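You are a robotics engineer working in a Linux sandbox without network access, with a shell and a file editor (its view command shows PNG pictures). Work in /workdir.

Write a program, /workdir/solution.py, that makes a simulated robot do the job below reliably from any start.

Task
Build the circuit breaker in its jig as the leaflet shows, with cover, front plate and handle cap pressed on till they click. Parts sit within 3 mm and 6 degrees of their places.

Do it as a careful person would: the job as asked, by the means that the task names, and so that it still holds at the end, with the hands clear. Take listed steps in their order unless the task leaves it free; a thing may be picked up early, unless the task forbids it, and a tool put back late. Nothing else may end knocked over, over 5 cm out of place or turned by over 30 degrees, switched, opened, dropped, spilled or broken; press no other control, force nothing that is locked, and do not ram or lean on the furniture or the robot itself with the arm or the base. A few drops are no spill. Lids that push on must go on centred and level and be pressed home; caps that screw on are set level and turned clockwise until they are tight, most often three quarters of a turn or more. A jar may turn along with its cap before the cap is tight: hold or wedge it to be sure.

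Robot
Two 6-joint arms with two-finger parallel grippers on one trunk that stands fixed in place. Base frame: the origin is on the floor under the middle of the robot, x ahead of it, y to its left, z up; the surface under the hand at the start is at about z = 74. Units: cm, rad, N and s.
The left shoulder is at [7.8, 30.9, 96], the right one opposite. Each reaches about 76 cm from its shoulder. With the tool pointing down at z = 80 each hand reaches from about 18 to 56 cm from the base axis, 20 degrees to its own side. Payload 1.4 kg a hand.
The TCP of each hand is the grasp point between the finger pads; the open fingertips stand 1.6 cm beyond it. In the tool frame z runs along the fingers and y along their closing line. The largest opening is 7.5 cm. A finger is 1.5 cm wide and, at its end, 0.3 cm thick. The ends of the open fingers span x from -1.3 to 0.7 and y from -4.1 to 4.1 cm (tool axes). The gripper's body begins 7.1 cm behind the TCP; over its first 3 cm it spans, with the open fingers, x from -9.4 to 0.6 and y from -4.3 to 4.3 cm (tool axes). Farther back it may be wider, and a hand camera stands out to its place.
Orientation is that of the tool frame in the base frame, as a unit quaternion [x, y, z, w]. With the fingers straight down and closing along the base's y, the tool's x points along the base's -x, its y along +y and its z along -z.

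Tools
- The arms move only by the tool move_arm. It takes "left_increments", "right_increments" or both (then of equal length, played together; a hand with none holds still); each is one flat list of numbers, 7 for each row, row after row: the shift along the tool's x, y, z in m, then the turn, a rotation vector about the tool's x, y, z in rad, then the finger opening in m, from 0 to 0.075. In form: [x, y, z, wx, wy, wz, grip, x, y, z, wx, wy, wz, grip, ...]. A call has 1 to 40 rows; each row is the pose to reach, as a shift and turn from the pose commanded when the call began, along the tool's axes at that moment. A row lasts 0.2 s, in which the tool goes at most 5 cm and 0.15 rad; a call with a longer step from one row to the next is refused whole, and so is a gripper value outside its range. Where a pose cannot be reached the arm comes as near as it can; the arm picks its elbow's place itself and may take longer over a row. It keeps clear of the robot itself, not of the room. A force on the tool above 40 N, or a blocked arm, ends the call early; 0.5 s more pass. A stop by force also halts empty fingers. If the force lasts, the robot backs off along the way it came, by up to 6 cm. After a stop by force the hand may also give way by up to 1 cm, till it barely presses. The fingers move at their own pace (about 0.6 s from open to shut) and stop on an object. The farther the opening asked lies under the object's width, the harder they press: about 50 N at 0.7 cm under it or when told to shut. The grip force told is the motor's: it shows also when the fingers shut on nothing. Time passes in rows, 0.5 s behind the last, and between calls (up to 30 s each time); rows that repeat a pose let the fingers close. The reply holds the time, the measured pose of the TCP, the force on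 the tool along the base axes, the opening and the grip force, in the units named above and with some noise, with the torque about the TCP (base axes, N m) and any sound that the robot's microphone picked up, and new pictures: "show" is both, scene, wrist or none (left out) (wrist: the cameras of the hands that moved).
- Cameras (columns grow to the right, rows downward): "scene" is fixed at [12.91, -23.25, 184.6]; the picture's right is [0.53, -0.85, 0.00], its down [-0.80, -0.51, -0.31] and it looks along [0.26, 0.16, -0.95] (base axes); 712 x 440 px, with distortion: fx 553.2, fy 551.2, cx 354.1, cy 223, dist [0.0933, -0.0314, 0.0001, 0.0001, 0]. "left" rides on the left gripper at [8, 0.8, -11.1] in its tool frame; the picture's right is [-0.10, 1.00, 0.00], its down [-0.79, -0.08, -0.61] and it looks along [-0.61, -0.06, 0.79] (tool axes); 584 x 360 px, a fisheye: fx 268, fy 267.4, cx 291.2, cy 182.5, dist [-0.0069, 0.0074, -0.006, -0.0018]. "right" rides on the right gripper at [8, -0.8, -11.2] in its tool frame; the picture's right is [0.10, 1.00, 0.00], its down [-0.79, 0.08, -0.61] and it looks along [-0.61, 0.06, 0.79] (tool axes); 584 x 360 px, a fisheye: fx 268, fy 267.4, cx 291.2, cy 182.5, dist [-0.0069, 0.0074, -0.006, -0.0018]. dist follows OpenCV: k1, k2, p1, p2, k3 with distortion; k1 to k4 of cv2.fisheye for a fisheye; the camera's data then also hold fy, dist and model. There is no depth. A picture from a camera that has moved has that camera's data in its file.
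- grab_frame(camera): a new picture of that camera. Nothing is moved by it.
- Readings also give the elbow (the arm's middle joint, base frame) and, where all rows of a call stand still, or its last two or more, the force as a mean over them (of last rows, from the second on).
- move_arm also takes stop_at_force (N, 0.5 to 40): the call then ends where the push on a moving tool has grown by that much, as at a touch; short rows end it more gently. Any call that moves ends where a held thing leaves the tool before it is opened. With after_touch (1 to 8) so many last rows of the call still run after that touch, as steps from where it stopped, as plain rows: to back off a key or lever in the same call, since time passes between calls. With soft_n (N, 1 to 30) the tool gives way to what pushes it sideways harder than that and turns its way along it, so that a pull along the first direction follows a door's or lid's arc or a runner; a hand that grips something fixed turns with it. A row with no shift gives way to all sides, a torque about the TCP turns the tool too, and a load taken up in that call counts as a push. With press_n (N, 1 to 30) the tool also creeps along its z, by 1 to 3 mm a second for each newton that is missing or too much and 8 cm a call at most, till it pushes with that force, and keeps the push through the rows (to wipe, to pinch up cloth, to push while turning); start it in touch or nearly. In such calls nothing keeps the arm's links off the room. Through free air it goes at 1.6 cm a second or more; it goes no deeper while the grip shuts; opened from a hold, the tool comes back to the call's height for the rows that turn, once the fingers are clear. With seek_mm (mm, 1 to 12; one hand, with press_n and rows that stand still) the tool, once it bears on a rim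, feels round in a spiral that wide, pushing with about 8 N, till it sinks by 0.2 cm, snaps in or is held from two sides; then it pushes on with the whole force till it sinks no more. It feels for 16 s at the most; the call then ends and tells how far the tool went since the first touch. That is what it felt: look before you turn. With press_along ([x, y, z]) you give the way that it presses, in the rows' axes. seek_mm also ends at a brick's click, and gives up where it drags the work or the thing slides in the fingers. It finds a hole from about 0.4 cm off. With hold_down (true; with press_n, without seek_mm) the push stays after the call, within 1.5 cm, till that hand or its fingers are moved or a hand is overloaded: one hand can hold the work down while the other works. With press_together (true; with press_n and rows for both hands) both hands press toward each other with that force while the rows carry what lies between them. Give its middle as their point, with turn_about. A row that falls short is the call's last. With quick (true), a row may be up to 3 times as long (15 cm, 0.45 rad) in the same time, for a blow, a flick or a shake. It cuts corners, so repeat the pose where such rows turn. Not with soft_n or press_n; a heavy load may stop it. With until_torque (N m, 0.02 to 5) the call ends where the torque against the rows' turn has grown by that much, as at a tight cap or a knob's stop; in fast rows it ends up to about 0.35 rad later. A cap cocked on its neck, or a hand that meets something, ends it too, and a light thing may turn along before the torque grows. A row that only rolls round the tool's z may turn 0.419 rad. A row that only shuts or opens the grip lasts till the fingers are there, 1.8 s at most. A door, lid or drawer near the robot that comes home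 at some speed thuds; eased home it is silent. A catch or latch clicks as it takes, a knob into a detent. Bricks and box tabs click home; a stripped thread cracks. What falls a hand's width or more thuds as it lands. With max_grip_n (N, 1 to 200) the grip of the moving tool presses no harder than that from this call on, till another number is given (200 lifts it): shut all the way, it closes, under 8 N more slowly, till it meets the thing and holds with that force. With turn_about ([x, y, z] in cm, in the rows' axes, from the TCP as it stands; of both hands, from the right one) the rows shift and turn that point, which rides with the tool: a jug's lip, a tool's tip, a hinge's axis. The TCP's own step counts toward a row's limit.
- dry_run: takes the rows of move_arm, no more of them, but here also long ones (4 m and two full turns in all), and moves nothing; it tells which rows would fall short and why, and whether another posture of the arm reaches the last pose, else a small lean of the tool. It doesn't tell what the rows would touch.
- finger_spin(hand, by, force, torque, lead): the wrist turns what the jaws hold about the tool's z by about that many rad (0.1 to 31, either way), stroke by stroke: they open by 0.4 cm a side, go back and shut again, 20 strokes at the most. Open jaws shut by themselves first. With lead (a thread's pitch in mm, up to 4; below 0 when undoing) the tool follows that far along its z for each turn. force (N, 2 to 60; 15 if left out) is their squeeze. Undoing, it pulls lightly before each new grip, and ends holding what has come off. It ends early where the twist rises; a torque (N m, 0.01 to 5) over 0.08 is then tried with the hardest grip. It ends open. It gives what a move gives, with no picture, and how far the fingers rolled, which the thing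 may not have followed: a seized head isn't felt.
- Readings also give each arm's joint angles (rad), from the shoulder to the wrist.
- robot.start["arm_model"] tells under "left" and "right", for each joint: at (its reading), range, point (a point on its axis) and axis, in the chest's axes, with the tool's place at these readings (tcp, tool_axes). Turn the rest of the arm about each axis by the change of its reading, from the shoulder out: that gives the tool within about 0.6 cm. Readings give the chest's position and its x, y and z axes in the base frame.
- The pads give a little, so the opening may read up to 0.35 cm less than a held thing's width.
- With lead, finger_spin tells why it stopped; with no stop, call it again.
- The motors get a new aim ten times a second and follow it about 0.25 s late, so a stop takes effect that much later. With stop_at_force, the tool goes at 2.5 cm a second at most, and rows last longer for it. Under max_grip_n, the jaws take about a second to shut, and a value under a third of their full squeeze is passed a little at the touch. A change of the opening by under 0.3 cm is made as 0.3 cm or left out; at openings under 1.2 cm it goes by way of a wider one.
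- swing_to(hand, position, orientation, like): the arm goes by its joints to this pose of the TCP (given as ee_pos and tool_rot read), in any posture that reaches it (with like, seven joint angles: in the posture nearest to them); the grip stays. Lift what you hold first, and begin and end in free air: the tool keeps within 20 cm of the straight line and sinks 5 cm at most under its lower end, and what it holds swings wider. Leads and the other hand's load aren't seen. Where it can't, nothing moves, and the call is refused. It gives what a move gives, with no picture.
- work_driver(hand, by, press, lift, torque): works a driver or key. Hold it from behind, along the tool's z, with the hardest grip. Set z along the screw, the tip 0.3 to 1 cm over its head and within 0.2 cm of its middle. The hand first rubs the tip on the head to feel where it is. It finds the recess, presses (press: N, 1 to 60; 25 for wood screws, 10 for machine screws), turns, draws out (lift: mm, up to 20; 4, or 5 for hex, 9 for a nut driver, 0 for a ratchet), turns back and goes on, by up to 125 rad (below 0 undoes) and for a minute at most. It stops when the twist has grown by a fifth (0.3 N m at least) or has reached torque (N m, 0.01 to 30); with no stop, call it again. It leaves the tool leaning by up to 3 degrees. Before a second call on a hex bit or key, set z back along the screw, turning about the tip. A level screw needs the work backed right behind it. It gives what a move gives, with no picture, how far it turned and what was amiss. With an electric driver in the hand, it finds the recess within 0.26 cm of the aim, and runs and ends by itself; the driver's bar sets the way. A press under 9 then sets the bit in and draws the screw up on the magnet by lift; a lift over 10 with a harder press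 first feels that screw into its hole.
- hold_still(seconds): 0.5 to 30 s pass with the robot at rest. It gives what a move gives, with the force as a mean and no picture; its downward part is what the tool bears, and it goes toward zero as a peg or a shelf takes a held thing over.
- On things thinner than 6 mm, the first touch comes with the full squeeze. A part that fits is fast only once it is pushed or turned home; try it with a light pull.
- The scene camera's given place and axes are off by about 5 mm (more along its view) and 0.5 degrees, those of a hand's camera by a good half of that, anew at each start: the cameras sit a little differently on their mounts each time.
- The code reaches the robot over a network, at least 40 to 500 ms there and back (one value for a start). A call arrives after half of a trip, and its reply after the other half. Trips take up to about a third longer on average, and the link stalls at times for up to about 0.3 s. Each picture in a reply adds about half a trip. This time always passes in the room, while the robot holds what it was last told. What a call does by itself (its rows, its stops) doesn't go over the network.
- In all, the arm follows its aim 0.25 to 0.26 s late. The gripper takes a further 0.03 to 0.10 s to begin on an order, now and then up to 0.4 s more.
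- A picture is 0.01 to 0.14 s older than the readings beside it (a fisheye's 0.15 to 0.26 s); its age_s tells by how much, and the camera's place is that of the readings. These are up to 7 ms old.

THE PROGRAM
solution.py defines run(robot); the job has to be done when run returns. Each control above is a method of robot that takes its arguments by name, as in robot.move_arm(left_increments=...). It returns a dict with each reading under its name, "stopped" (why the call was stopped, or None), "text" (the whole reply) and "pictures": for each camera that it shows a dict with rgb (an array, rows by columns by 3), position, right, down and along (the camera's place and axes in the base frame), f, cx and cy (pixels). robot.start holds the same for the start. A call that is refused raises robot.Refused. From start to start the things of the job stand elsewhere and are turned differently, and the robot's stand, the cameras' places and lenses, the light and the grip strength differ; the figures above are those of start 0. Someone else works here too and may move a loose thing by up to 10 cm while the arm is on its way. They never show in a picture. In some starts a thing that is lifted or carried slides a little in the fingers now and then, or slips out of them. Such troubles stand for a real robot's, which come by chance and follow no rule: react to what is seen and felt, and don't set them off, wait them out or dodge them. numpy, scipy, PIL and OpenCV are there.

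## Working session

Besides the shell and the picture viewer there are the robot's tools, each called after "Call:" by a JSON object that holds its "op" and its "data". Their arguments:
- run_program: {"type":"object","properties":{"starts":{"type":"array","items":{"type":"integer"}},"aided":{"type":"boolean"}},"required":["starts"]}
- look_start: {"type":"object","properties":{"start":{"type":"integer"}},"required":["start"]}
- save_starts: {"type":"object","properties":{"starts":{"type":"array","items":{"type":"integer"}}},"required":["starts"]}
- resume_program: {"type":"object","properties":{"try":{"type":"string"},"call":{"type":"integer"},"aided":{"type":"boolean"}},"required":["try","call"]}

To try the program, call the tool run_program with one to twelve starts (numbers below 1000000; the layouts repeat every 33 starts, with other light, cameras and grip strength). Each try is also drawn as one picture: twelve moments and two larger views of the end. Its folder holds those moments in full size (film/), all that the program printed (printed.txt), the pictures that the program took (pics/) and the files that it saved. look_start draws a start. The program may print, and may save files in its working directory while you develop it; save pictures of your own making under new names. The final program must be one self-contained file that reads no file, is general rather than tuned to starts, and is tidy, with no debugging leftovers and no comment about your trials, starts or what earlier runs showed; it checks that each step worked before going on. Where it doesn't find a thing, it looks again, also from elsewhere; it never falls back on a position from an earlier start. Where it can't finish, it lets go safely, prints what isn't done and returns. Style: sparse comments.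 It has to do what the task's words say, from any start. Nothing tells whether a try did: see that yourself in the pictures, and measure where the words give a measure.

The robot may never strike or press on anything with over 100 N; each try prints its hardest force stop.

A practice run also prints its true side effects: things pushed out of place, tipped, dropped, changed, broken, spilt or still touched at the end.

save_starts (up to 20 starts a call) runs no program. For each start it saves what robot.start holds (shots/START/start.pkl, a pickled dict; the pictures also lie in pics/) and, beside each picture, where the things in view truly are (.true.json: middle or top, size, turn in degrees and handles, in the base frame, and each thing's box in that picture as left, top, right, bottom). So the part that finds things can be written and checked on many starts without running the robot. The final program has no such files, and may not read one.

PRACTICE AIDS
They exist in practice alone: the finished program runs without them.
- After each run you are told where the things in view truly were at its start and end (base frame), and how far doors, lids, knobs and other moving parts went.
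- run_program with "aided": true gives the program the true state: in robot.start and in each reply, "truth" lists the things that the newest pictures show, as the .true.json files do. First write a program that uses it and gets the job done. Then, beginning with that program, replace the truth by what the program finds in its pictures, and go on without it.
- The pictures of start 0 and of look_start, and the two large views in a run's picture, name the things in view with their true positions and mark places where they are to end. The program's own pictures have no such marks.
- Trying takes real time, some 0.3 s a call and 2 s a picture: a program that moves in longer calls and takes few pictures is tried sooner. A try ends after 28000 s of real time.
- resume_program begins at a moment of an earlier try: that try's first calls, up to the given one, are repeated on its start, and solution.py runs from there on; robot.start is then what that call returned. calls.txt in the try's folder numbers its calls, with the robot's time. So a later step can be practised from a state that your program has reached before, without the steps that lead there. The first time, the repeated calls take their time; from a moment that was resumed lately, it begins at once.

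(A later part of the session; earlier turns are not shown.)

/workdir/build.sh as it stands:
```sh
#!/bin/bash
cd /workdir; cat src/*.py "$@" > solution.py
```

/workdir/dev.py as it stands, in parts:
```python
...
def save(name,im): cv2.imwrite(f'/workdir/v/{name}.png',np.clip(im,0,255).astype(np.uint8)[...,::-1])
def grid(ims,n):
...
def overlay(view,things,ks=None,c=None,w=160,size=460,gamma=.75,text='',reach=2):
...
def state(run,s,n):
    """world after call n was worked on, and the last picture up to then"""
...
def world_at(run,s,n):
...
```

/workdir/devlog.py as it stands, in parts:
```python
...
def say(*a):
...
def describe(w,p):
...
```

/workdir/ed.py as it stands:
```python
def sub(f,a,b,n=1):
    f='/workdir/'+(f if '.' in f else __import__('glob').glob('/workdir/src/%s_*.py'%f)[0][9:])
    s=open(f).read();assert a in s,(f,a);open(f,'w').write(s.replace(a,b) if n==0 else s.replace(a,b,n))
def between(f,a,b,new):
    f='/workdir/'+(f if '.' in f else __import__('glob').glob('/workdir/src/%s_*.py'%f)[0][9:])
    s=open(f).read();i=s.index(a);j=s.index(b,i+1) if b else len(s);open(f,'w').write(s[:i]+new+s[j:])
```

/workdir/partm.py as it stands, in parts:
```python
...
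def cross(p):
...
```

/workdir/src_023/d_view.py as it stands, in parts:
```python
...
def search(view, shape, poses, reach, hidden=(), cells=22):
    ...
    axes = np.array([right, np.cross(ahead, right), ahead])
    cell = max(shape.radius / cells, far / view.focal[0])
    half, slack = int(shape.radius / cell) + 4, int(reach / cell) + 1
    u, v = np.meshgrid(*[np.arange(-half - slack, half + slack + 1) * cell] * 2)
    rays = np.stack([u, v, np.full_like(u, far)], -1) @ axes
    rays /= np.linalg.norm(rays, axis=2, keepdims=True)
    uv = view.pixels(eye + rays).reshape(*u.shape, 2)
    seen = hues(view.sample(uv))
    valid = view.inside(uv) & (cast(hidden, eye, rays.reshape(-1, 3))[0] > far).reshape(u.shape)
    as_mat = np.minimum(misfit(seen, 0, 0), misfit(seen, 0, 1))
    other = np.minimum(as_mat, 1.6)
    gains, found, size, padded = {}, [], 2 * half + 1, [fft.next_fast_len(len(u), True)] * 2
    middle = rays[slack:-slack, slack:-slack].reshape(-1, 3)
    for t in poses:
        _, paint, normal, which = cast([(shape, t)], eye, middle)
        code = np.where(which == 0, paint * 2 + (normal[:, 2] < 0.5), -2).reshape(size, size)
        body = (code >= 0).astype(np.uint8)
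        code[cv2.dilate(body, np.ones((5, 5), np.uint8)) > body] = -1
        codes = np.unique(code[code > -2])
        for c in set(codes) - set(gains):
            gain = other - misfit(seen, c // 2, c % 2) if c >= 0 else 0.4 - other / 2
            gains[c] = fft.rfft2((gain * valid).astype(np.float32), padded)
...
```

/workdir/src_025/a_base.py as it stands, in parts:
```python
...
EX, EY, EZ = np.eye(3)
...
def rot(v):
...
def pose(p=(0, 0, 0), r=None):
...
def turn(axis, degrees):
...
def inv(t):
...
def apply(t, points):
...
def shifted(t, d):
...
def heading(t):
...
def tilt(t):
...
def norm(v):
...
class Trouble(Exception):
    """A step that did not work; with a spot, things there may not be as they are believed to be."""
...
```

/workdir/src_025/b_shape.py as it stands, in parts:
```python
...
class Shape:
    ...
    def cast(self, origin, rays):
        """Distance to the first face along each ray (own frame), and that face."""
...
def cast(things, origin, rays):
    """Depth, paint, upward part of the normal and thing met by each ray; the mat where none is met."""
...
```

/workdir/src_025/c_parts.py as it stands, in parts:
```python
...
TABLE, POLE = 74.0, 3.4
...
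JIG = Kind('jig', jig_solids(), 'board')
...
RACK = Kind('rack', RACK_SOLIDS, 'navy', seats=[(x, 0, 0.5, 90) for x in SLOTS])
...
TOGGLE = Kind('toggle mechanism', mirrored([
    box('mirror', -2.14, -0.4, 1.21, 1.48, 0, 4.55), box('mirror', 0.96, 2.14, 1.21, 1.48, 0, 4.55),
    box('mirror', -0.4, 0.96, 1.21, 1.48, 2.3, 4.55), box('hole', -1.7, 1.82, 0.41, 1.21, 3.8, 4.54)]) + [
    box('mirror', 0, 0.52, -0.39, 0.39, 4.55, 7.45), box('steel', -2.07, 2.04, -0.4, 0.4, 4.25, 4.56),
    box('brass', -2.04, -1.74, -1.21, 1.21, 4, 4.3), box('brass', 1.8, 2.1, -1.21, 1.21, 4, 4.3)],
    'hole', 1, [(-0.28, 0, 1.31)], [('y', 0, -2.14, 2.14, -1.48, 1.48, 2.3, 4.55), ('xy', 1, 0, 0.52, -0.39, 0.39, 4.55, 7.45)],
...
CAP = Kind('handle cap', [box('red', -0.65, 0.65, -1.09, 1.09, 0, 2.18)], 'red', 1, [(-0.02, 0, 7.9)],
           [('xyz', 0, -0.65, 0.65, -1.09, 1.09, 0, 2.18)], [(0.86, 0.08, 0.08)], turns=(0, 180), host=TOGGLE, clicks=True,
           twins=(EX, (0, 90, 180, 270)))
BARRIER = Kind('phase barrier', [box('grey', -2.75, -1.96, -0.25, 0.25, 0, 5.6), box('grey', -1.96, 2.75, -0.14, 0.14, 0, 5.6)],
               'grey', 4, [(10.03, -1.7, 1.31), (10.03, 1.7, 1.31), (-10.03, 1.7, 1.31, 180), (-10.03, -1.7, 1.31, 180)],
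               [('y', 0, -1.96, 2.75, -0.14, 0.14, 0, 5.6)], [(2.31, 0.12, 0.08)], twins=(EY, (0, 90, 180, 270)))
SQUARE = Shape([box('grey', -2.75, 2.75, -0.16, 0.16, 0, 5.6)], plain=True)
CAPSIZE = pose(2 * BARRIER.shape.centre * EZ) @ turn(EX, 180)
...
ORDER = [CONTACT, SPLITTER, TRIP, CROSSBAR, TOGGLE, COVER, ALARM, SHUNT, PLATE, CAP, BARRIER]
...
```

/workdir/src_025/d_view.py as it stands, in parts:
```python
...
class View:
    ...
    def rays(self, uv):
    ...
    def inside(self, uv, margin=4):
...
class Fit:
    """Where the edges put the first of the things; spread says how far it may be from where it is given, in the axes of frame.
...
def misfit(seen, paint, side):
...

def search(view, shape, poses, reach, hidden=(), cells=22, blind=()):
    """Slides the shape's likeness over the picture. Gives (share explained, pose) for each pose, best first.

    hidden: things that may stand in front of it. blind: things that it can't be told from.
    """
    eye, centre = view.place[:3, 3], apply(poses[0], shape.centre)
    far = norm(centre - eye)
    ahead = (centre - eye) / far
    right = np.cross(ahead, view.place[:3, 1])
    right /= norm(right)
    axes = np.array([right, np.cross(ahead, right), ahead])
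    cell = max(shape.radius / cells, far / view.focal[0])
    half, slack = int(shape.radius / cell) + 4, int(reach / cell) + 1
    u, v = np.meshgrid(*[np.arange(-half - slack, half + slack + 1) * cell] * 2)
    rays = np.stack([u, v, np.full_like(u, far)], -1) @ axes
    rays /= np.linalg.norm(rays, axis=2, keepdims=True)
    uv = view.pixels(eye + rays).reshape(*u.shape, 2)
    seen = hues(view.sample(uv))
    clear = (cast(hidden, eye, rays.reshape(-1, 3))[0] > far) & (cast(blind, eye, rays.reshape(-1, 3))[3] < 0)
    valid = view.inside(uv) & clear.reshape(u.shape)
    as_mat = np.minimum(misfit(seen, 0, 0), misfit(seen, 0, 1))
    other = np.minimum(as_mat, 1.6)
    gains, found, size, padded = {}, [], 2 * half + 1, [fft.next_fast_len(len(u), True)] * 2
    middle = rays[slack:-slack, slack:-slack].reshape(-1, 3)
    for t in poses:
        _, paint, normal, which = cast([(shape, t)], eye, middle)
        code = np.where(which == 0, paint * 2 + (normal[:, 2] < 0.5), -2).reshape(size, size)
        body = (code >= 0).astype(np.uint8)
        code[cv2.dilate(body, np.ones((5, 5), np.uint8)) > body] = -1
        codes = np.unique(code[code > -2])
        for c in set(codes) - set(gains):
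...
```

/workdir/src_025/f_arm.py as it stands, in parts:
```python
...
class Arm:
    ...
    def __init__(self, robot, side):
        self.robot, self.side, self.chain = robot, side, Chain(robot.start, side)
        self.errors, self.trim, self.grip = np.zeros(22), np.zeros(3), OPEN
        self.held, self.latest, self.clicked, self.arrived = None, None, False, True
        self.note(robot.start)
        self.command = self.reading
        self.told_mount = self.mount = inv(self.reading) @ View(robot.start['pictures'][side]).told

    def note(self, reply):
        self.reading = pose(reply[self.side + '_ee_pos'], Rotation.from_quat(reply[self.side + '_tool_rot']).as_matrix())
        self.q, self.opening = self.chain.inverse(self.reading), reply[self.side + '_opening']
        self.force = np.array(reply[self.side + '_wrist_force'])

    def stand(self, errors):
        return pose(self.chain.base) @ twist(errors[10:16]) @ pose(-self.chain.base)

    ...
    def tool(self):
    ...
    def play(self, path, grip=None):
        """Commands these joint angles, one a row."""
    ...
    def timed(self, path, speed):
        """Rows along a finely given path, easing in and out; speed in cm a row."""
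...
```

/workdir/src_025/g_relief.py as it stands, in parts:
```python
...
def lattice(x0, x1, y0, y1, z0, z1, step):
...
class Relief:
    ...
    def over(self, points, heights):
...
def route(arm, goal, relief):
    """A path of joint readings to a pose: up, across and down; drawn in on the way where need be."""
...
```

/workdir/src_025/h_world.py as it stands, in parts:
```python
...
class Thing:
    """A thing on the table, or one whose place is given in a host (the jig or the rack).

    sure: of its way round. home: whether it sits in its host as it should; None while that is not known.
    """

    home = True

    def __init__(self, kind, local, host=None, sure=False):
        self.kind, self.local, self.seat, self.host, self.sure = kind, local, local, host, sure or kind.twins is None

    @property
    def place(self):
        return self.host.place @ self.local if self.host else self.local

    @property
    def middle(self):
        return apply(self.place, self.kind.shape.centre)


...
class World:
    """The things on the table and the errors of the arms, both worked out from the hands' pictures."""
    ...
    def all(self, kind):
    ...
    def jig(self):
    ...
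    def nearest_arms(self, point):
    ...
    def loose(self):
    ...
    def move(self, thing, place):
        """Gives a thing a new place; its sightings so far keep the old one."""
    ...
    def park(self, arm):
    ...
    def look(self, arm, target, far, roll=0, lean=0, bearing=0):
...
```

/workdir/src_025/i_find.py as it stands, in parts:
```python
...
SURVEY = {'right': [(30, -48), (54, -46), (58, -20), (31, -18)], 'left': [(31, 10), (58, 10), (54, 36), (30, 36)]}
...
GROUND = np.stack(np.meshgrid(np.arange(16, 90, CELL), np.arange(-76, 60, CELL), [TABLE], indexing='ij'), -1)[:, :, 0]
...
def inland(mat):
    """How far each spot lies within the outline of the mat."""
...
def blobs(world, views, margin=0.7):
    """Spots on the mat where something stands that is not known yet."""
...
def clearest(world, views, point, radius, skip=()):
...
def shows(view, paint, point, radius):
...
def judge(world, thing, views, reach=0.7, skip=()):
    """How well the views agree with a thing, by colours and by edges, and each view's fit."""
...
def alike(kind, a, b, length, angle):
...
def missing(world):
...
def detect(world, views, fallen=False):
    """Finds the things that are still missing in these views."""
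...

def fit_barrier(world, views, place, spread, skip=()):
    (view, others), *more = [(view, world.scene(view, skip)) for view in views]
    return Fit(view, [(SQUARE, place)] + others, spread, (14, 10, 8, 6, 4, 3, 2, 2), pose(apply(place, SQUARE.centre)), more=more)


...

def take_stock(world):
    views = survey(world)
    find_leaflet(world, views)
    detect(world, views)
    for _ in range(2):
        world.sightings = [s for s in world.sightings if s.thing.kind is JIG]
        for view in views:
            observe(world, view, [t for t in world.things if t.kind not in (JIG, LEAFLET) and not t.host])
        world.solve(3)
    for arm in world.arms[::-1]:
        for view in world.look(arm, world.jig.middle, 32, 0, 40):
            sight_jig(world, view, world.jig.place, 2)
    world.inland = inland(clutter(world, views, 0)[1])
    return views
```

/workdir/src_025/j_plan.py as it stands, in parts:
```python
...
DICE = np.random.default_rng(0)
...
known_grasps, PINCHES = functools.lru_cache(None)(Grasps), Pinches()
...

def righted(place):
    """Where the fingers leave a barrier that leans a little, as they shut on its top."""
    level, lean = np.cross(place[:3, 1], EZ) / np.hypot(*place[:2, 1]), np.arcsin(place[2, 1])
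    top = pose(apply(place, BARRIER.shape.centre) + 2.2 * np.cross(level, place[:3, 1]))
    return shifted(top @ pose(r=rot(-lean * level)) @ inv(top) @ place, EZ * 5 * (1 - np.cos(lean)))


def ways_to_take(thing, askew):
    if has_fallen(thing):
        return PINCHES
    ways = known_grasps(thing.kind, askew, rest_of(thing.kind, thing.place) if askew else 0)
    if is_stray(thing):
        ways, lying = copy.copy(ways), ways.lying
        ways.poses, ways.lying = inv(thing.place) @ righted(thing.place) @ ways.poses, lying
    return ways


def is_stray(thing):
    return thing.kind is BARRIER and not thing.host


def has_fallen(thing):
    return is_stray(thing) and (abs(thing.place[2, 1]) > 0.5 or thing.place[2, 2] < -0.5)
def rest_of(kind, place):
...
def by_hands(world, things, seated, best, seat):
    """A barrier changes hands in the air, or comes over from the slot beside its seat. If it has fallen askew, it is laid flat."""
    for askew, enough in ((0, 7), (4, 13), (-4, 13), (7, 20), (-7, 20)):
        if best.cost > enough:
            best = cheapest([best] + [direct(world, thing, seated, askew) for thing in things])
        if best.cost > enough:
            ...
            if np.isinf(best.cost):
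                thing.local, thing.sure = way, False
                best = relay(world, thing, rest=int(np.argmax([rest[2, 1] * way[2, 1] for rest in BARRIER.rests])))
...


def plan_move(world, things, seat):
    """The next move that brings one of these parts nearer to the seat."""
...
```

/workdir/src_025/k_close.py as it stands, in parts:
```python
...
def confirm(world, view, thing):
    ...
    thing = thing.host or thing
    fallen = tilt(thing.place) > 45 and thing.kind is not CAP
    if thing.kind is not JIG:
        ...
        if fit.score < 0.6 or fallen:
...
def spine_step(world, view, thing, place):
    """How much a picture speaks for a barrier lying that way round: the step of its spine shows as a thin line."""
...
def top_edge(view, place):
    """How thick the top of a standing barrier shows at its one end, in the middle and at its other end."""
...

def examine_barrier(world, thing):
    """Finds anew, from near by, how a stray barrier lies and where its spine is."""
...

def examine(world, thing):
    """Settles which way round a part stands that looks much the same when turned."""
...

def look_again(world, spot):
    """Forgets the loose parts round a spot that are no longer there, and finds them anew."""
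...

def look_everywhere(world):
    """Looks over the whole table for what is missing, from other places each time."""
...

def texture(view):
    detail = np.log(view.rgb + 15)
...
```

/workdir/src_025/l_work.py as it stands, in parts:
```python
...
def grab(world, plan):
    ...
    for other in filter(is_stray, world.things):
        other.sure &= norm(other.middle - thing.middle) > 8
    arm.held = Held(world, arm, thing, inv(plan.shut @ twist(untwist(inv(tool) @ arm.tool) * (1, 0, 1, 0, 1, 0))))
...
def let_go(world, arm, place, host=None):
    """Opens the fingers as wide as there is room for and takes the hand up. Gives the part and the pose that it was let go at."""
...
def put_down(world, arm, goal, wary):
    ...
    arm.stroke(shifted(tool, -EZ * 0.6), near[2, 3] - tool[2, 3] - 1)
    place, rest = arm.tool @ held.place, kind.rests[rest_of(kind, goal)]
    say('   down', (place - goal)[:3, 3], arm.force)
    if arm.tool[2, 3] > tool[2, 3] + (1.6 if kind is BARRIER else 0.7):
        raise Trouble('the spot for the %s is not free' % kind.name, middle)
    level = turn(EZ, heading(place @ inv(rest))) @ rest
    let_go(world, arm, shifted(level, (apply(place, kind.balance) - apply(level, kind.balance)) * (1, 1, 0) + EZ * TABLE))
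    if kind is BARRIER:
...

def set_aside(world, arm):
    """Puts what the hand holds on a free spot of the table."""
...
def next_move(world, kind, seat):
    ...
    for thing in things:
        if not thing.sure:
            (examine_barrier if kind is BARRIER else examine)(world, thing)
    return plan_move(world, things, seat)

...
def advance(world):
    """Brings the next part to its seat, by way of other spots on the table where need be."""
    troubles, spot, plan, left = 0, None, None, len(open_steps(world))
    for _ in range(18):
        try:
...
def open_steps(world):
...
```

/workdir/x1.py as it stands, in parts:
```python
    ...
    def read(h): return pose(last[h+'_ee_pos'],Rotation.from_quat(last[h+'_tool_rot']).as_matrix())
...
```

```bash
cd /workdir && cat > e1.py <<'E'
from ed import *
sub('d',"cells=22, blind=()):","cells=22, known=()):")
sub('d',"blind: things that it can't be told from.","known: things whose colours don't speak for it.")
sub('d',"""    clear = (cast(hidden, eye, rays.reshape(-1, 3))[0] > far) & (cast(blind, eye, rays.reshape(-1, 3))[3] < 0)
    valid = view.inside(uv) & clear.reshape(u.shape)
    as_mat = np.minimum(misfit(seen, 0, 0), misfit(seen, 0, 1))
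    other = np.minimum(as_mat, 1.6)
""","""    valid = view.inside(uv) & (cast(hidden, eye, rays.reshape(-1, 3))[0] > far).reshape(u.shape)
    behind, other = cast(known, eye, rays.reshape(-1, 3))[1].reshape(u.shape), np.full(u.shape, 1.6)
    for paint in {0, *behind.flat}:
        near = cv2.dilate(np.uint8((behind == paint) | (paint == 0)), np.ones((5, 5), np.uint8))
        other = np.where(near, np.min([other, misfit(seen, paint, 0), misfit(seen, paint, 1)], 0), other)
""")
between('i',"def fit_barrier(","def take_stock(",'''ATTITUDES = np.array([turn(EZ, yaw) @ turn(EX, lean) @ turn(EZ, spin) for lean in range(0, 181, 30) for yaw in range(0, 360, 18)
                      for spin in range(0, 360, {0: 360, 90: 30, 180: 360}.get(lean, 45))])


def free_fit(world, views, kind, place, spread=(1, 1, 1, 0.3, 0.3, 0.3), skip=()):
    (view, others), *more = [(view, world.scene(view, skip)) for view in views]
    shape = SQUARE if kind is BARRIER else kind.shape
    return Fit(view, [(shape, place)] + others, spread, (14, 10, 8, 6, 4, 3, 2, 2), pose(apply(place, shape.centre)), more=more)


def stray_fits(world, views, kind, spot, reach):
    """The readings of the views as a part near a spot, which may stand, lean or lie, on the table or on other things."""
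    shape, relief = kind.shape, world.relief()
    views, faces = clearest(world, views, spot + EZ * 6, shape.radius)[:4], np.prod(shape.hi - shape.lo) / (shape.hi - shape.lo)
    highest = -relief.over(spot + lattice(-reach, reach, -reach, reach, 0, 0, 1), relief.wide)
    for view, floors in itertools.product(views[:3], ((0.2, 1.5), (3, 4.5, 6, 7.5))[:1 + (highest > 2)]):
        eye, scene = view.place[:3, 3], world.scene(view)
        poses = pose(spot + EZ * (np.mean(floors) + 1.7)) @ ATTITUDES @ pose(-shape.centre)
        found = search(view, shape, poses, reach, scene, 14, scene)
        found.sort(key=lambda f: -f[0] * np.abs((spot - eye) @ f[1][:3, :3]) @ faces)
        for (likeness, t), floor in itertools.product(found[:6], floors):
            ray = apply(t, shape.centre) - eye
            t = shifted(t, ray * (TABLE + floor - apply(t, shape.points)[:, 2].min()) / ray[2])
            if likeness > 0.2 and abs(relief.over(apply(t, shape.marks), relief.wide) + 3) < 4.5:
                yield free_fit(world, views, kind, t)

''')
E
python3 e1.py; ./build.sh devlog.py; cat > t49.py <<'E'
import dev;dev.LOUD=False
from dev import *
import time
def views_at(run,s,ns):
    V=[state(run,s,n)[1] for n in ns];return V
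w=world_at(25,110,426);w.things=[t for t in w.things if t.kind is not TOGGLE]
for ns,spot,reach in (((414,416,418),(38,-20,74),8),((414,416,418),(40,-28,74),4),((420,422,424,426),(40.5,-29,74),3)):
    V=views_at(25,110,ns);t0=time.time()
    F=sorted(stray_fits(w,V,TOGGLE,np.array(spot,float),reach),key=lambda f:-f.score*f.seen)
    print(ns,len(F),'%.0fs'%(time.time()-t0))
    for f in F[:4]: print('  %.2f %d'%(f.score,f.seen),apply(f.place,TOGGLE.shape.centre),f.place[2,:3])
save('a',grid([overlay(v,[(TOGGLE.shape,F[0].place)]+w.scene(v),[0],None,130,400) for v in V],4))
E
python3 t49.py
```

```text
(414, 416, 418) 30 5s
  0.21 621 [ 38.36 -28.09  80.35] [-0.51 -0.86  0.08]
  0.18 551 [ 41.37 -26.61  77.5 ] [-0.78  0.57  0.25]
  0.18 532 [ 41.45 -26.27  77.63] [ 0.7  -0.68  0.24]
  0.26 363 [ 39.69 -28.52  76.58] [-0.35 -0.93 -0.12]
(414, 416, 418) 53 7s
  0.48 472 [ 40.54 -28.66  75.88] [ 0.1  -0.9  -0.43]
  0.49 461 [ 40.49 -28.65  75.92] [ 0.06 -0.9  -0.43]
  0.49 457 [ 40.5  -28.66  75.9 ] [ 0.06 -0.9  -0.43]
  0.49 450 [ 40.49 -28.66  75.9 ] [ 0.06 -0.9  -0.43]
(420, 422, 424, 426) 42 8s
  0.52 842 [ 40.39 -28.81  76.14] [ 0.11 -0.89 -0.44]
  0.52 842 [ 40.39 -28.81  76.14] [ 0.11 -0.89 -0.44]
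  0.51 843 [ 40.39 -28.8   76.14] [ 0.11 -0.89 -0.44]
  0.51 841 [ 40.39 -28.8   76.14] [ 0.11 -0.89 -0.44]
```

View /workdir/v/a.png

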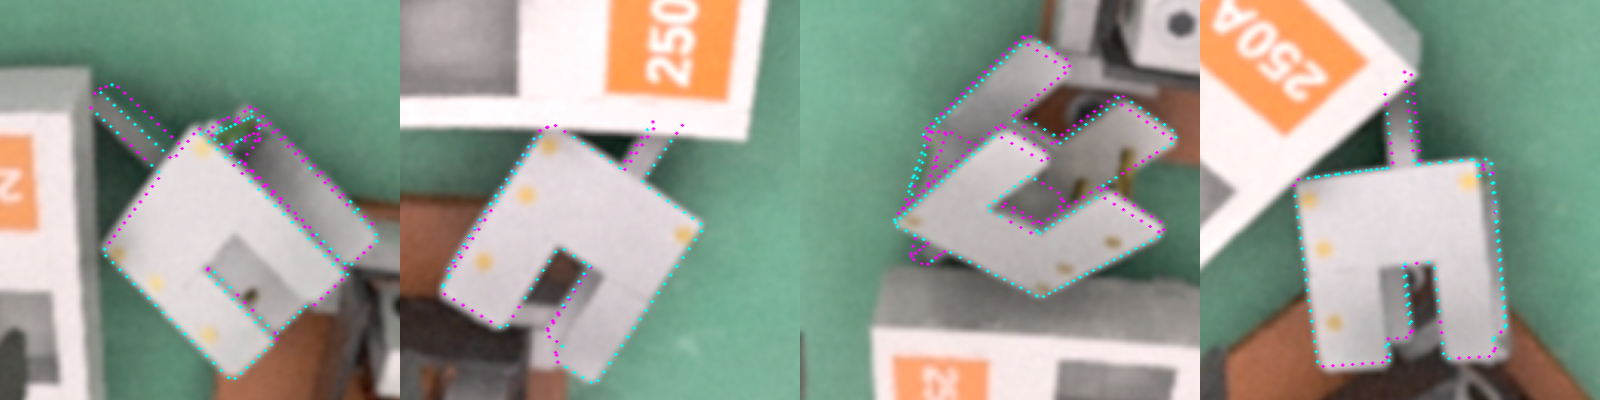

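```bash
cd /workdir && python3 - <<'E'
import re
s=open('src/i_find.py').read()
i=s.index("                yield free_fit(world, views, kind, t)\n")+len("                yield free_fit(world, views, kind, t)\n")
print(repr(s[i:i+60]))
E
cat ed.py; cat > e1.py <<'E'
from ed import *
sub('i',"""                yield free_fit(world, views, kind, t)

""",'''                yield free_fit(world, views, kind, t)


def afloat(world, relief, kind, place):
    """Whether a part could be there: over the mat and not sunk into other things."""
    middle, sunk = apply(place, kind.shape.centre), relief.over(apply(place, kind.shape.marks)[:, None], relief.fine) < -1
    on_mat = world.inland.flat[np.linalg.norm(GROUND - middle, axis=2).argmin()] > 0
    return on_mat and sunk.mean() < 0.35 and all(norm(middle - t.middle) > 0.8 for t in world.things)


def detect_stray(world, views, kind, spots):
    """Finds a part in whatever attitude, near these spots or wherever something unknown shows."""
    spots = [(spot * (1, 1, 0) + EZ * TABLE, 4) for spot in blobs(world, views)] + [(spot * (1, 1, 0) + EZ * TABLE, 8) for spot in spots]
    relief = world.relief(world.all(RACK) + world.all(BARRIER))
    for fit in sorted((fit for spot in spots for fit in stray_fits(world, views, kind, *spot)), key=lambda f: -f.score * f.seen):
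        thing = Thing(kind, fit.place)
        if fit.score * fit.seen < 25 * kind.shape.radius:
            break
        if fit.score > (0.45 if kind is BARRIER else 0.35) and afloat(world, relief, kind, fit.place):
            say('   stray %s %.2f %d' % (kind.name, fit.score, fit.score * fit.seen), thing.middle, fit.place[2, :3])
            before = min((arm.last_held for arm in world.arms), key=lambda t: norm(t[:3, 3] - thing.middle))
            if kind is BARRIER and before[:3, 1] @ fit.place[:3, 1] < 0:
                thing.local = fit.place @ CAPSIZE
            world.things.append(thing)
            return True


def detect_missing(world, views, spots, sought):
    known = list(world.things)
    for fallen in (False, True):
        detect(world, views, fallen)
    while sought in missing(world) and detect_stray(world, views, sought, spots + [t.middle for t in world.all(RACK) if sought is BARRIER]):
        pass
    for thing in world.loose():
        thing.astray |= thing not in known
    say('   looked; missing', [k.name for k in missing(world)])


''')
sub('f',"""        self.held, self.latest, self.clicked, self.arrived = None, None, False, True
""","""        self.held, self.latest, self.clicked, self.arrived, self.last_held = None, None, False, True, np.eye(4)
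""")
sub('f',"""        self.force = np.array(reply[self.side + '_wrist_force'])
""","""        self.force = np.array(reply[self.side + '_wrist_force'])
        if self.held:
            self.last_held = self.tool @ self.held.place
""")
sub('h','''    sure: of its way round. home: whether it sits in its host as it should; None while that is not known.
    """

    home = True
''','''    sure: of its way round. astray: whether it may lie in any attitude. home: whether it sits in its host as it should;
    None while that is not known.
    """

    home, astray = True, False
''')
between('k',"def examine_barrier(","def examine(",'''def flattened(kind, place):
    """The nearest place in which the part rests on the table."""
    rest = kind.rests[rest_of(kind, place)]
    level = turn(EZ, heading(place @ inv(rest))) @ rest
    return shifted(level, (apply(place, kind.balance) - apply(level, kind.balance)) * (1, 1, 0) + EZ * TABLE)


def find_spine(world, views, thing):
    """The place of a stray barrier, with its spine where the pictures show it."""
    facing, level = thing.place[:3, 1], max(thing.place @ BARRIER.twins, key=lambda t: t[2, 2])
    places = [free_fit(world, [view], BARRIER, level, (0.4, 0.4, 0.2, 0.03, 0.03, 0.03), [thing]).place for view in views]
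    evidence = np.sum([[spine_step(world, view, thing, way) for way in place @ BARRIER.twins] for view, place in zip(views, places)], 0)
    say('   spine', evidence)
    if level[2, 2] > 0.8:
        thick = np.median([top_edge(view, place) for view, place in zip(views, places)], 0) - 0.3
        evidence = np.maximum(evidence, 0) / 2 + thick @ np.array([(20, 6, -6, 0), (-14, 14, -14, 0), (-6, 6, 20, 0)]) - (2, 3, 2, 0)
        say('   top', thick, evidence)
    place = level @ BARRIER.twins[evidence.argmax()]
    return max(place, place @ CAPSIZE, key=lambda t: t[:3, 1] @ facing + 2 * t[2, 2])


def examine_stray(world, thing):
    """Finds anew, from near by, how a part lies that may have fallen or be propped on something."""
    kind, middle, views = thing.kind, thing.middle, []
    for arm, bearing in itertools.product(world.nearest_arms(middle), (0, 45, -45, 90, -90, 130, -130)):
        if len(views) < 5:
            views += clearest(world, world.look(arm, middle, 17, 0, 20, bearing), middle, 2, [thing])
    world.things.remove(thing)
    relief, options = world.relief(world.all(RACK) + world.all(BARRIER)), []
    for fit in sorted(stray_fits(world, views, kind, np.r_[middle[:2], TABLE], 5), key=lambda f: -f.score * f.seen):
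        flat = flattened(kind, fit.place)
        place = flat if kind is not BARRIER and np.abs(apply(flat - fit.place, kind.shape.points)[:, 2]).max() < 0.5 else fit.place
        if len(options) < 6 and afloat(world, relief, kind, place) and not any(alike(kind, place, t, 0.5, 0.2) for _, t in options):
            options.append((2 * fit.score if kind is BARRIER else judge(world, Thing(kind, place), views, 0.4)[0], place))
    if kind is not BARRIER:
        options.append((judge(world, thing, views, 0.6)[0] + 0.1 if views else 1, thing.place))
    say('   astray', kind.name, *['%.2f %s %s |' % (s, apply(t, kind.shape.centre), t[2, :3]) for s, t in options])
    score, place = max(options[:1] if kind is BARRIER else options, key=lambda option: option[0], default=(0, None))
    if score < 0.8:
        raise Trouble('the %s is not where it was' % kind.name, middle)
    world.things.append(thing)
    world.move(thing, place @ CAPSIZE if kind is BARRIER and place[:3, 1] @ thing.place[:3, 1] < 0 else place)
    if kind is BARRIER:
        thing.local, thing.sure = find_spine(world, views, thing), True
    thing.astray = False


''')
between('k',"def look_again(","def texture(",'''def look_again(world, spot, sought):
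    """Forgets the loose parts round a spot that are no longer there, and finds them anew."""
    spot, views = np.r_[spot[:2], TABLE], []
    for arm, (far, lean, bearing) in itertools.product(world.nearest_arms(spot), ((30, 0, 0), (26, 10, 60), (26, 10, -60))):
        if len(views) < 3:
            views += world.look(arm, spot, far, 0, lean, bearing)
    spots = [spot]
    for thing in [t for t in world.things if t.kind in ORDER and t.host is not world.jig and (t.kind is sought or not t.host)]:
        seeing = clearest(world, views, thing.middle, thing.kind.shape.radius, [thing])[:3]
        if seeing and norm(thing.middle - spot) < 18:
            score, fits = judge(world, thing, seeing, 1.0)
            say('   still there?', thing.kind.name, thing.middle, '%.2f' % score, np.array([fit.score for fit in fits]))
            if max(fit.score for fit in fits) < 0.4 if thing.host else score < 1.0 or norm((thing.middle - spot)[:2]) < 1:
                world.things.remove(thing)
                spots += [thing.middle] * (norm((thing.middle - spot)[:2]) > 4)
    detect_missing(world, views, spots, sought)


def look_everywhere(world, sought):
    """Looks over the whole table for what is missing, from other places each time."""
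    views = [view for arm in world.arms for spot in SURVEY[arm.side]
             for view in world.look(arm, np.r_[spot + DICE.uniform(-5, 5, 2), TABLE], 28, DICE.uniform(-40, 40))]
    views += [view for arm in world.arms for view in world.look(arm, world.jig.middle, 26, 0, 15, DICE.uniform(-60, 60))]
    detect_missing(world, views, [world.jig.middle + EX * x for x in (-5, 5)], sought)


''')
between('j',"def righted(","def is_stray(",'''def ways_to_take(thing, askew):
    """The grasps for a part as it lies. If it leans, the fingers come level and right it as they shut."""
    if has_fallen(thing):
        return PINCHES
    ways = known_grasps(thing.kind, askew, rest_of(thing.kind, thing.place) if askew else 0)
    if not thing.host:
        pads = thing.place @ ways.poses @ pose(EZ * 0.8)
        closing = pads[:, :3, 1]
        pads[:, :3, :3] = rot(np.cross(closing, EZ) * -closing[:, 2:] * (abs(closing[:, 2:]) < 0.6)) @ pads[:, :3, :3]
        ways, lying = copy.copy(ways), ways.lying
        ways.poses, ways.lying = inv(thing.place) @ pads @ pose(EZ * -0.8), lying
    return ways


''')
sub('j',"thing.local, thing.sure = way, False","thing.local, thing.astray = way, True")
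sub('l',"other.sure &= norm(other.middle - thing.middle) > 8","other.astray |= norm(other.middle - thing.middle) < 8")
sub('l',"""    place, rest = arm.tool @ held.place, kind.rests[rest_of(kind, goal)]
    say('   down', (place - goal)[:3, 3], arm.force)
""","""    say('   down', (arm.tool @ held.place - goal)[:3, 3], arm.force)
""")
between('l',"    level = turn(EZ, heading(place @ inv(rest))) @ rest\n","def set_aside","""    thing, _ = let_go(world, arm, flattened(kind, arm.tool @ held.place))
    thing.astray = kind is BARRIER


""")
sub('l',"look_everywhere(world)","look_everywhere(world, kind)")
sub('l',"""        if not thing.sure:
            (examine_barrier if kind is BARRIER else examine)(world, thing)
""","""        if thing.astray:
            examine_stray(world, thing)
        if not thing.sure:
            examine(world, thing)
""")
sub('l',"look_again(world, spot)","look_again(world, spot, kind)")
sub('l',"""    troubles, spot, plan, left = 0, None, None, len(open_steps(world))
""","""    troubles, spot, plan, left, kind = 0, None, None, len(open_steps(world)), open_steps(world)[0][0]
""")
E
python3 e1.py; ./build.sh devlog.py; sed -n 19,98p src/a_base.py
```

```text
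'\ndef take_stock(world):\n    views = survey(world)\n    find_l'
def sub(f,a,b,n=1):
    f='/workdir/'+(f if '.' in f else __import__('glob').glob('/workdir/src/%s_*.py'%f)[0][9:])
    s=open(f).read();assert a in s,(f,a);open(f,'w').write(s.replace(a,b) if n==0 else s.replace(a,b,n))
def between(f,a,b,new):
    f='/workdir/'+(f if '.' in f else __import__('glob').glob('/workdir/src/%s_*.py'%f)[0][9:])
    s=open(f).read();i=s.index(a);j=s.index(b,i+1) if b else len(s);open(f,'w').write(s[:i]+new+s[j:])
def skew(v):
    return np.array([[0, -v[2], v[1]], [v[2], 0, -v[0]], [-v[1], v[0], 0]])


def rot(v):
    angle = np.sqrt(np.dot(v, v))
    if angle < 1e-12:
        return np.eye(3)
    k = skew(np.asarray(v) / angle)
    return np.eye(3) + np.sin(angle) * k + (1 - np.cos(angle)) * k @ k


def rotvec(r):
    v = np.stack([r[..., 2, 1] - r[..., 1, 2], r[..., 0, 2] - r[..., 2, 0], r[..., 1, 0] - r[..., 0, 1]], -1) / 2
    s, c = np.linalg.norm(v, axis=-1), (np.trace(r, axis1=-2, axis2=-1) - 1) / 2
    if np.min(c) < -0.99:
        return Rotation.from_matrix(r).as_rotvec()
    return v * (np.arctan2(s, c) / np.maximum(s, 1e-12))[..., None]


def pose(p=(0, 0, 0), r=None):
    t = np.eye(4)
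    t[:3, 3] = p
    if r is not None:
        t[:3, :3] = r
    return t


def turn(axis, degrees):
    return pose(r=rot(axis * np.radians(degrees)))


def inv(t):
    back = np.array(t)
    back[..., :3, :3] = np.swapaxes(t[..., :3, :3], -1, -2)
    back[..., :3, 3:] = -back[..., :3, :3] @ t[..., :3, 3:]
    return back


def apply(t, points):
    points = np.asarray(points, float)
    if points.ndim == 1:
        return t[..., :3, :3] @ points + t[..., :3, 3]
    return points @ np.swapaxes(t[..., :3, :3], -1, -2) + t[..., None, :3, 3]


def twist(d):
    return pose(d[:3], rot(d[3:]))


def untwist(t):
    return np.concatenate([t[..., :3, 3], rotvec(t[..., :3, :3])], -1)


def adjoint(t):
    """Carries a twist from the frame t to the frame that t is given in."""
    r = t[:3, :3]
    return np.block([[r, skew(t[:3, 3]) @ r], [0 * r, r]])


def shifted(t, d):
    moved = np.array(t)
    moved[..., :3, 3] += d
    return moved


def heading(t):
    return np.degrees(np.arctan2(t[1, 0] - t[0, 1], t[0, 0] + t[1, 1]))


def tilt(t):
    return np.degrees(np.arccos(np.clip(t[..., 2, 2], -1, 1)))


def wrap(degrees):
    return (degrees + 180) % 360 - 180


def norm(v):
    return float(np.linalg.norm(v))
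```

```bash
cd /workdir && cat > e1.py <<'E'
from ed import *
sub('j',"""        closing = pads[:, :3, 1]
        pads[:, :3, :3] = rot(np.cross(closing, EZ) * -closing[:, 2:] * (abs(closing[:, 2:]) < 0.6)) @ pads[:, :3, :3]
""","""        closing, rise = pads[:, :3, 1], pads[:, 2:3, 1]
        swing = np.cross(EZ, closing) * np.tan(np.where(abs(rise) < 0.6, rise, 0))
        pads[:, :3, :3] = Rotation.from_rotvec(swing).as_matrix() @ pads[:, :3, :3]
""")
sub('i','afloat','plausible',0)
sub('k','afloat','plausible',0)
sub('k',"fallen = tilt(thing.place) > 45 and thing.kind is not CAP","fallen = tilt(thing.place) > 5 and thing.kind is not CAP")
E
python3 e1.py; cat > stress.py <<'E'

_travel=World.travel;DROPS=[None,0,None];SKIP=[]
_steps=open_steps
def open_steps(world): return [(k,s) for k,s in _steps(world) if not any(s is x for x in SKIP)]
def _drop(world,arm,goal,*a):
    if DROPS[0] is None and world.all(JIG): DROPS[0]=np.random.default_rng(int(world.jig.middle[0]*1e6))
    rng=DROPS[0]
    if arm.held and arm.held is not DROPS[2]:
        DROPS[2]=arm.held
        if rng.random()<0.3 and DROPS[1]!=len(open_steps(world)):
            DROPS[1]=len(open_steps(world));name=arm.held.kind.name
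            world.park(world.other(arm));rows=arm.timed(route(arm,goal,world.relief()),4.0)
            k=min(int(rng.integers(4,9) if rng.random()<0.6 else rng.integers(4,max(len(rows),5))),len(rows)-1)
            arm.play(rows[:k-2]);w=arm.held.width;arm.held=None;arm.play(rows[k-2:k+1],w+2.5);say('DROPPED',name,k,len(rows),arm.tool[:3,3])
            raise Trouble('the %s was dropped'%name,arm.tool[:3,3])
    _travel(world,arm,goal,*a)
World.travel=_drop
_advance=advance
def advance(world):
    kind,seat=open_steps(world)[0]
    try: _advance(world)
    except Trouble as t:
        print('GAVE UP',kind.name,t);say('GAVE UP',kind.name,t);SKIP.append(seat)
        if len(SKIP)>1: raise
E
./build.sh devlog.py; cat > t49.py <<'E'
import dev;dev.LOUD=False
from dev import *
import time
dev.say=print
def views_at(run,s,ns): return [state(run,s,n)[1] for n in ns]
w=world_at(25,110,412);print([k.name for k in missing(w)])
V=views_at(25,110,(414,416,418));t0=time.time()
w.things=[t for t in w.things if t.kind is not TOGGLE]
print(detect_stray(w,V,TOGGLE,[np.array((38,-20,74.))]),time.time()-t0);w.things.pop()
detect_missing(w,V,[np.array((38,-20,74.))],TOGGLE);th=w.all(TOGGLE)[0];print(th.astray,th.place[2])
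V=views_at(25,110,(420,422,424,426));V0=list(V);w.look=lambda *a:[V.pop(0)] if V else []
examine_stray(w,th);print(time.time()-t0)
V+=V0;examine(w,th)
print(describe(w,plan_move(w,[th],TOGGLE.seats[0])))
E
python3 t49.py 2>&1 | cut -c1-400
```

```text
['toggle mechanism']
   stray toggle mechanism 0.50 232 [ 40.52 -28.67  75.91] [ 0.09 -0.9  -0.42]
True 36.540449142456055
   looked; missing []
True [ 0.    1.    0.   75.48]
   astray toggle mechanism 1.58 [ 40.39 -28.81  76.14] [ 0.11 -0.89 -0.44] | 1.36 [ 40.37 -28.8   76.16] [-0.1   0.89 -0.44] | 0.84 [ 39.97 -29.11  77.12] [-0.45 -0.78 -0.43] | -0.08 [ 39.74 -29.05  80.34] [0.44 0.76 0.48] | 0.82 [ 40.17 -29.79  77.94] [ 0.15 -0.83 -0.54] | 0.97 [ 42.41 -28.5   76.42] [0.45 0.89 0.06] | 1.03 [ 40.71 -29.52  75.48] [0. 1. 0.] |
117.14676594734192
   sight 0.96+0.55 [-0.25 -0.07  0.24] 0.2
   sight 0.91+0.39 [-0.22 -0.08  0.17] 0.1
   examine toggle mechanism [12.02 10.43]
cove [ 44. -37.] Ry0/0>[ 54. -40.]=1.7
```

```bash
cd /workdir && ./build.sh stress.py devlog.py && sed -n 60,90p devlog.py; rm -rf src_026; cp -r src src_026
```

```text
    import resource
    TAP=Tap(robot);t0=time.time();c0=time.process_time()
    if robot.start.get('time_s',9)>1:
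        for line in open('/workdir/resume.txt'):
            f,n=line.split();n=int(n)
        print('resumed',f,n)
        if os.path.exists('/workdir/runs/%s/log.stream'%f): R=records('/workdir/runs/%s/log.stream'%f)
        else:
            d=pickle.load(open('/workdir/runs/%s/log.pkl'%f,'rb'));R=[('start',0,d['start'])]+[('log',k,x) for k,x in enumerate(d['log'])]+[('marks',k,x) for k,x in d['marks'].items()];del d
        for what,k,x in R:
            if k<n or what=='marks' and k==n: TAP.put(what,k,x)
            if what=='start': TAP.start=x
            if what=='marks' and k==n: frozen=x[1]
        del R;TAP.n=n
        globals()['take_stock']=lambda w:thaw(w,frozen)
    else: TAP.put('start',0,dict(robot.start))
    try: _run(TAP)
    except Exception: traceback.print_exc(limit=-3,file=sys.stdout)
    print('calls',TAP.n,'pictures',TAP.pictures,'real',round(time.time()-t0),'cpu',round(time.process_time()-c0),'MB',resource.getrusage(resource.RUSAGE_SELF).ru_maxrss//1024)
```

Call:
{"op": "run_program", "data": {"starts": [1,3,4,5,7,9,11,14,19,22,26,30], "aided": true}}

```text
start 1: the program ran to its end; ended at 3132 s after 1286 calls; force stops 0; side effects: none; picture: runs/026_start1/film.png
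truly, at the start (base frame, cm): fixed contact middle [55.8, 11.8, 75.7], turned -24.0 degrees; splitter pack middle [38.9, 12.2, 76.0], turned 131.0 degrees; trip unit middle [47.1, -42.1, 76.2], turned -160.0 degrees; fixed contact middle [57.3, -3.7, 75.7], turned -61.0 degrees; splitter pack middle [44.4, 7.0, 76.0], turned -109.0 degrees; trip unit middle [28.5, -18.4, 76.2], turned 156.0 degrees; fixed contact middle [60.4, 23.4, 75.7], turned -97.0 degrees; splitter pack middle [34.0, 17.3, 76.0], turned -95.0 degrees; trip unit middle [53.7, -33.2, 76.2], turned -167.0 degrees; contact crossbar middle [32.2, -1.1, 75.3], turned -112.0 degrees; toggle mechanism middle [43.6, 26.6, 77.8], turned -58.0 degrees; alarm switch middle [26.4, -24.7, 75.1], turned -172.0 degrees; shunt release middle [59.1, -43.5, 75.1], turned -82.0 degrees; phase barrier middle [41.1, 19.0, 77.3], turned 0.0 degrees; phase barrier middle [43.7, 19.0, 77.3], turned 0.0 degrees; phase barrier middle [46.3, 19.0, 77.3], turned 0.0 degrees
truly, at the end (base frame, cm): fixed contact middle [50.1, -15.0, 77.0], turned -89.0 degrees; trip unit middle [39.5, -14.9, 77.5], turned -90.0 degrees; fixed contact middle [50.2, -18.4, 77.0], turned -90.0 degrees; trip unit middle [39.6, -11.6, 77.5], turned -90.0 degrees; fixed contact middle [50.2, -11.6, 77.0], turned -90.0 degrees; trip unit middle [39.5, -18.4, 77.5], turned -90.0 degrees; phase barrier middle [34.9, -16.7, 78.0], turned 90.0 degrees; phase barrier middle [55.1, -16.7, 78.0], turned -90.0 degrees; phase barrier middle [55.1, -13.3, 78.0], turned -90.0 degrees; phase barrier middle [34.9, -13.3, 78.0], turned 90.0 degrees; vented cover middle [45.0, -15.0, 79.3], turned -90.0 degrees; front plate middle [45.0, -15.0, 81.1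], turned -89.0 degrees; handle cap middle [44.9, -15.0, 83.1], turned 90.0 degrees
58 TROUBLE the fixed contact is not where it was
83 TROUBLE the fixed contact slipped out of the fingers
106 TROUBLE the fingers do not get down round the fixed contact
122 TROUBLE the fixed contact is not in its place
139 TROUBLE its place cannot be reached
139 TROUBLE its place cannot be reached
139 TROUBLE its place cannot be reached
139 TROUBLE its place cannot be reached
139 TROUBLE its place cannot be reached
GAVE UP fixed contact its place cannot be reached
247 TROUBLE the splitter pack sits badly in the fingers
263 TROUBLE the splitter pack was dropped
314    DOES NOT SIT
329    DOES NOT SIT
344    DOES NOT SIT
349 TROUBLE the splitter pack does not sit right
382    DOES NOT SIT
397    DOES NOT SIT
412    DOES NOT SIT
417 TROUBLE the splitter pack does not sit right
450 TROUBLE the splitter pack was dropped
506 TROUBLE the splitter pack was dropped
529 TROUBLE the splitter pack slipped out of the fingers
553 TROUBLE the splitter pack slipped out of the fingers
575 TROUBLE the fingers do not get down round the splitter pack
600 TROUBLE the splitter pack slipped out of the fingers
680 TROUBLE the trip unit was dropped
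794 TROUBLE the spot for the toggle mechanism is not free
834 TROUBLE the cover was dropped
849 TROUBLE the cover is not in its place
894 TROUBLE the alarm switch was dropped
967 TROUBLE the shunt release was dropped
1035 TROUBLE the handle cap was dropped
1078 TROUBLE the spot for the handle cap is not free
1144 TROUBLE the phase barrier was dropped
1231 TROUBLE the phase barrier was dropped
The circuit breaker is built.
calls 1286 pictures 382 real 3690 cpu 485 MB 309

start 3: the program ran to its end; ended at 3627 s after 1450 calls; force stops 0; side effects: none; picture: runs/026_start3/film.png
truly, at the start (base frame, cm): fixed contact middle [55.4, -38.0, 75.7], turned 115.0 degrees; splitter pack middle [54.7, 0.0, 76.0], turned -80.0 degrees; trip unit middle [27.0, -23.4, 76.2], turned 0.0 degrees; fixed contact middle [24.5, 5.2, 75.7], turned 137.0 degrees; splitter pack middle [52.8, 22.2, 76.0], turned 4.0 degrees; trip unit middle [37.8, -45.9, 76.2], turned 170.0 degrees; fixed contact middle [55.1, -10.9, 75.7], turned 170.0 degrees; splitter pack middle [42.0, 21.8, 76.0], turned 34.0 degrees; trip unit middle [43.0, -58.2, 76.2], turned -7.0 degrees; contact crossbar middle [25.9, -7.7, 75.3], turned -109.0 degrees; toggle mechanism middle [28.2, 11.5, 77.8], turned 106.0 degrees; alarm switch middle [65.6, -40.6, 75.1], turned 64.0 degrees; shunt release middle [25.1, -62.4, 75.1], turned 152.0 degrees; phase barrier middle [36.1, 14.0, 77.3], turned 0.0 degrees; phase barrier middle [38.7, 14.0, 77.3], turned 0.0 degrees; phase barrier middle [41.3, 14.0, 77.3], turned 0.0 degrees
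truly, at the end (base frame, cm): fixed contact middle [45.2, -23.4, 77.0], turned -89.0 degrees; trip unit middle [34.5, -20.0, 77.5], turned -89.0 degrees; fixed contact middle [45.2, -20.0, 77.0], turned -91.0 degrees; trip unit middle [34.5, -23.3, 77.5], turned -90.0 degrees; fixed contact middle [45.2, -16.6, 77.0], turned -90.0 degrees; trip unit middle [34.5, -16.6, 77.5], turned -90.0 degrees; contact crossbar middle [35.9, 33.1, 75.3], turned 104.0 degrees; phase barrier middle [50.1, -21.6, 78.0], turned -90.0 degrees; phase barrier middle [50.1, -18.2, 78.0], turned -90.0 degrees; phase barrier middle [29.9, -18.3, 78.0], turned 90.0 degrees; phase barrier middle [29.9, -21.7, 78.0], turned -90.0 degrees; vented cover middle [40.0, -20.0, 79.3], turned -90.0 degrees; front plate middle [40.0, -20.0, 81.1], turned -90.0 degrees; handle cap middle [39.8, -20.0, 83.1], turned 90.0 degrees
49 TROUBLE the fixed contact was dropped
160 TROUBLE the splitter pack was dropped
175 TROUBLE the splitter pack is not in its place
229    DOES NOT SIT
244    DOES NOT SIT
259    DOES NOT SIT
265 TROUBLE the splitter pack does not sit right
293    DOES NOT SIT
342 TROUBLE the splitter pack was dropped
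396 TROUBLE the trip unit was dropped
467 TROUBLE the trip unit was dropped
506 TROUBLE the contact crossbar was dropped
521 TROUBLE the contact crossbar is not in its place
636 TROUBLE the fingers do not get down round the contact crossbar
658 TROUBLE the fingers do not get down round the contact crossbar
680 TROUBLE the fingers do not get down round the contact crossbar
747 TROUBLE the spot for the contact crossbar is not free
GAVE UP contact crossbar a part cannot be brought to its place
804 TROUBLE the toggle mechanism was dropped
832 TROUBLE the spot for the toggle mechanism is not free
959 TROUBLE the cover does not go in
974 TROUBLE the cover was dropped
1023 TROUBLE the alarm switch was dropped
1088 TROUBLE the shunt release was dropped
1129 TROUBLE the front plate was dropped
1203 TROUBLE the handle cap was dropped
1291 TROUBLE the phase barrier was dropped
1301 TROUBLE something stands next to the phase barrier
1362 TROUBLE the phase barrier was dropped
The circuit breaker is built.
calls 1450 pictures 417 real 4361 cpu 548 MB 327

start 4: the program ran to its end; ended at 2634 s after 889 calls; force stops 0; side effects: none; picture: runs/026_start4/film.png
truly, at the start (base frame, cm): fixed contact middle [32.7, 38.0, 75.7], turned 149.0 degrees; splitter pack middle [58.4, 6.3, 76.0], turned 155.0 degrees; trip unit middle [59.2, -4.9, 76.2], turned -78.0 degrees; fixed contact middle [59.3, 14.7, 75.7], turned 8.0 degrees; splitter pack middle [45.6, 38.3, 76.0], turned 177.0 degrees; trip unit middle [49.9, -28.2, 76.2], turned 28.0 degrees; fixed contact middle [57.0, 39.4, 75.7], turned -152.0 degrees; splitter pack middle [45.9, 5.8, 76.0], turned 0.0 degrees; trip unit middle [50.1, -21.0, 76.2], turned 156.0 degrees; contact crossbar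 middle [33.7, 21.0, 75.3], turned -8.0 degrees; toggle mechanism middle [44.6, 13.6, 77.8], turned 72.0 degrees; alarm switch middle [53.7, -44.8, 75.1], turned 144.0 degrees; shunt release middle [57.9, -30.4, 75.1], turned 60.0 degrees; phase barrier middle [41.1, 29.0, 77.3], turned 0.0 degrees; phase barrier middle [43.7, 29.0, 77.3], turned 0.0 degrees; phase barrier middle [46.3, 29.0, 77.3], turned 0.0 degrees
truly, at the end (base frame, cm): fixed contact middle [50.2, -5.0, 77.0], turned -90.0 degrees; trip unit middle [39.6, -8.5, 77.5], turned -89.0 degrees; fixed contact middle [50.2, -8.4, 77.0], turned -89.0 degrees; trip unit middle [39.6, -4.9, 77.5], turned -90.0 degrees; fixed contact middle [50.2, -1.6, 77.0], turned -90.0 degrees; trip unit middle [39.5, -1.7, 77.5], turned -90.0 degrees; contact crossbar middle [46.7, -4.9, 77.5], turned -88.0 degrees; toggle mechanism middle [45.0, -18.8, 75.5], turned 8.0 degrees; alarm switch middle [52.1, -17.4, 75.5], turned -113.0 degrees; shunt release middle [57.9, -30.4, 75.1], turned 60.0 degrees; phase barrier middle [41.1, 29.0, 77.3], turned 0.0 degrees; phase barrier middle [43.7, 29.0, 77.3], turned 0.0 degrees; phase barrier middle [46.3, 29.0, 77.3], turned 0.0 degrees; phase barrier middle [48.9, 29.0, 77.3], turned 0.0 degrees; vented cover middle [45.0, -5.0, 79.3], turned -90.0 degrees; front plate middle [30.3, -35.1, 74.6], turned -89.0 degrees
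80 TROUBLE the fixed contact was dropped
151 TROUBLE the fixed contact was dropped
216 TROUBLE the splitter pack was dropped
262 TROUBLE the splitter pack was dropped
306 TROUBLE the splitter pack was dropped
463 TROUBLE the toggle mechanism was dropped
482 TROUBLE the toggle mechanism is not in its place
513 TROUBLE no toggle mechanism is to be seen
537 TROUBLE no toggle mechanism is to be seen
561 TROUBLE no toggle mechanism is to be seen
585 TROUBLE no toggle mechanism is to be seen
609 TROUBLE no toggle mechanism is to be seen
633 TROUBLE no toggle mechanism is to be seen
657 TROUBLE no toggle mechanism is to be seen
GAVE UP toggle mechanism no toggle mechanism is to be seen
698 TROUBLE the cover does not go in
748 TROUBLE the cover does not go in
754 TROUBLE the spot for the cover is not free
766 TROUBLE the spot for the cover is not free
776 TROUBLE the spot for the cover is not free
797 TROUBLE the cover was dropped
841 TROUBLE the alarm switch was dropped
869 TROUBLE the fingers missed the alarm switch
888 TROUBLE the alarm switch lies askew in the jig, out of reach of the fingers
888 TROUBLE the alarm switch lies askew in the jig, out of reach of the fingers
888 TROUBLE the alarm switch lies askew in the jig, out of reach of the fingers
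888 TROUBLE the alarm switch lies askew in the jig, out of reach of the fingers
888 TROUBLE the alarm switch lies askew in the jig, out of reach of the fingers
888 TROUBLE the alarm switch lies askew in the jig, out of reach of the fingers
888 TROUBLE the alarm switch lies askew in the jig, out of reach of the fingers
GAVE UP alarm switch the alarm switch lies askew in the jig, out of reach of the fingers
Stopped: the alarm switch lies askew in the jig, out of reach of the fingers. Not fitted: shunt release, front plate, handle cap, phase barrier, phase barrier, phase barrier, phase barrier.
calls 889 pictures 288 real 3290 cpu 454 MB 266

start 5: the program ran to its end; ended at 2238 s after 870 calls; force stops 0; side effects: none; picture: runs/026_start5/film.png
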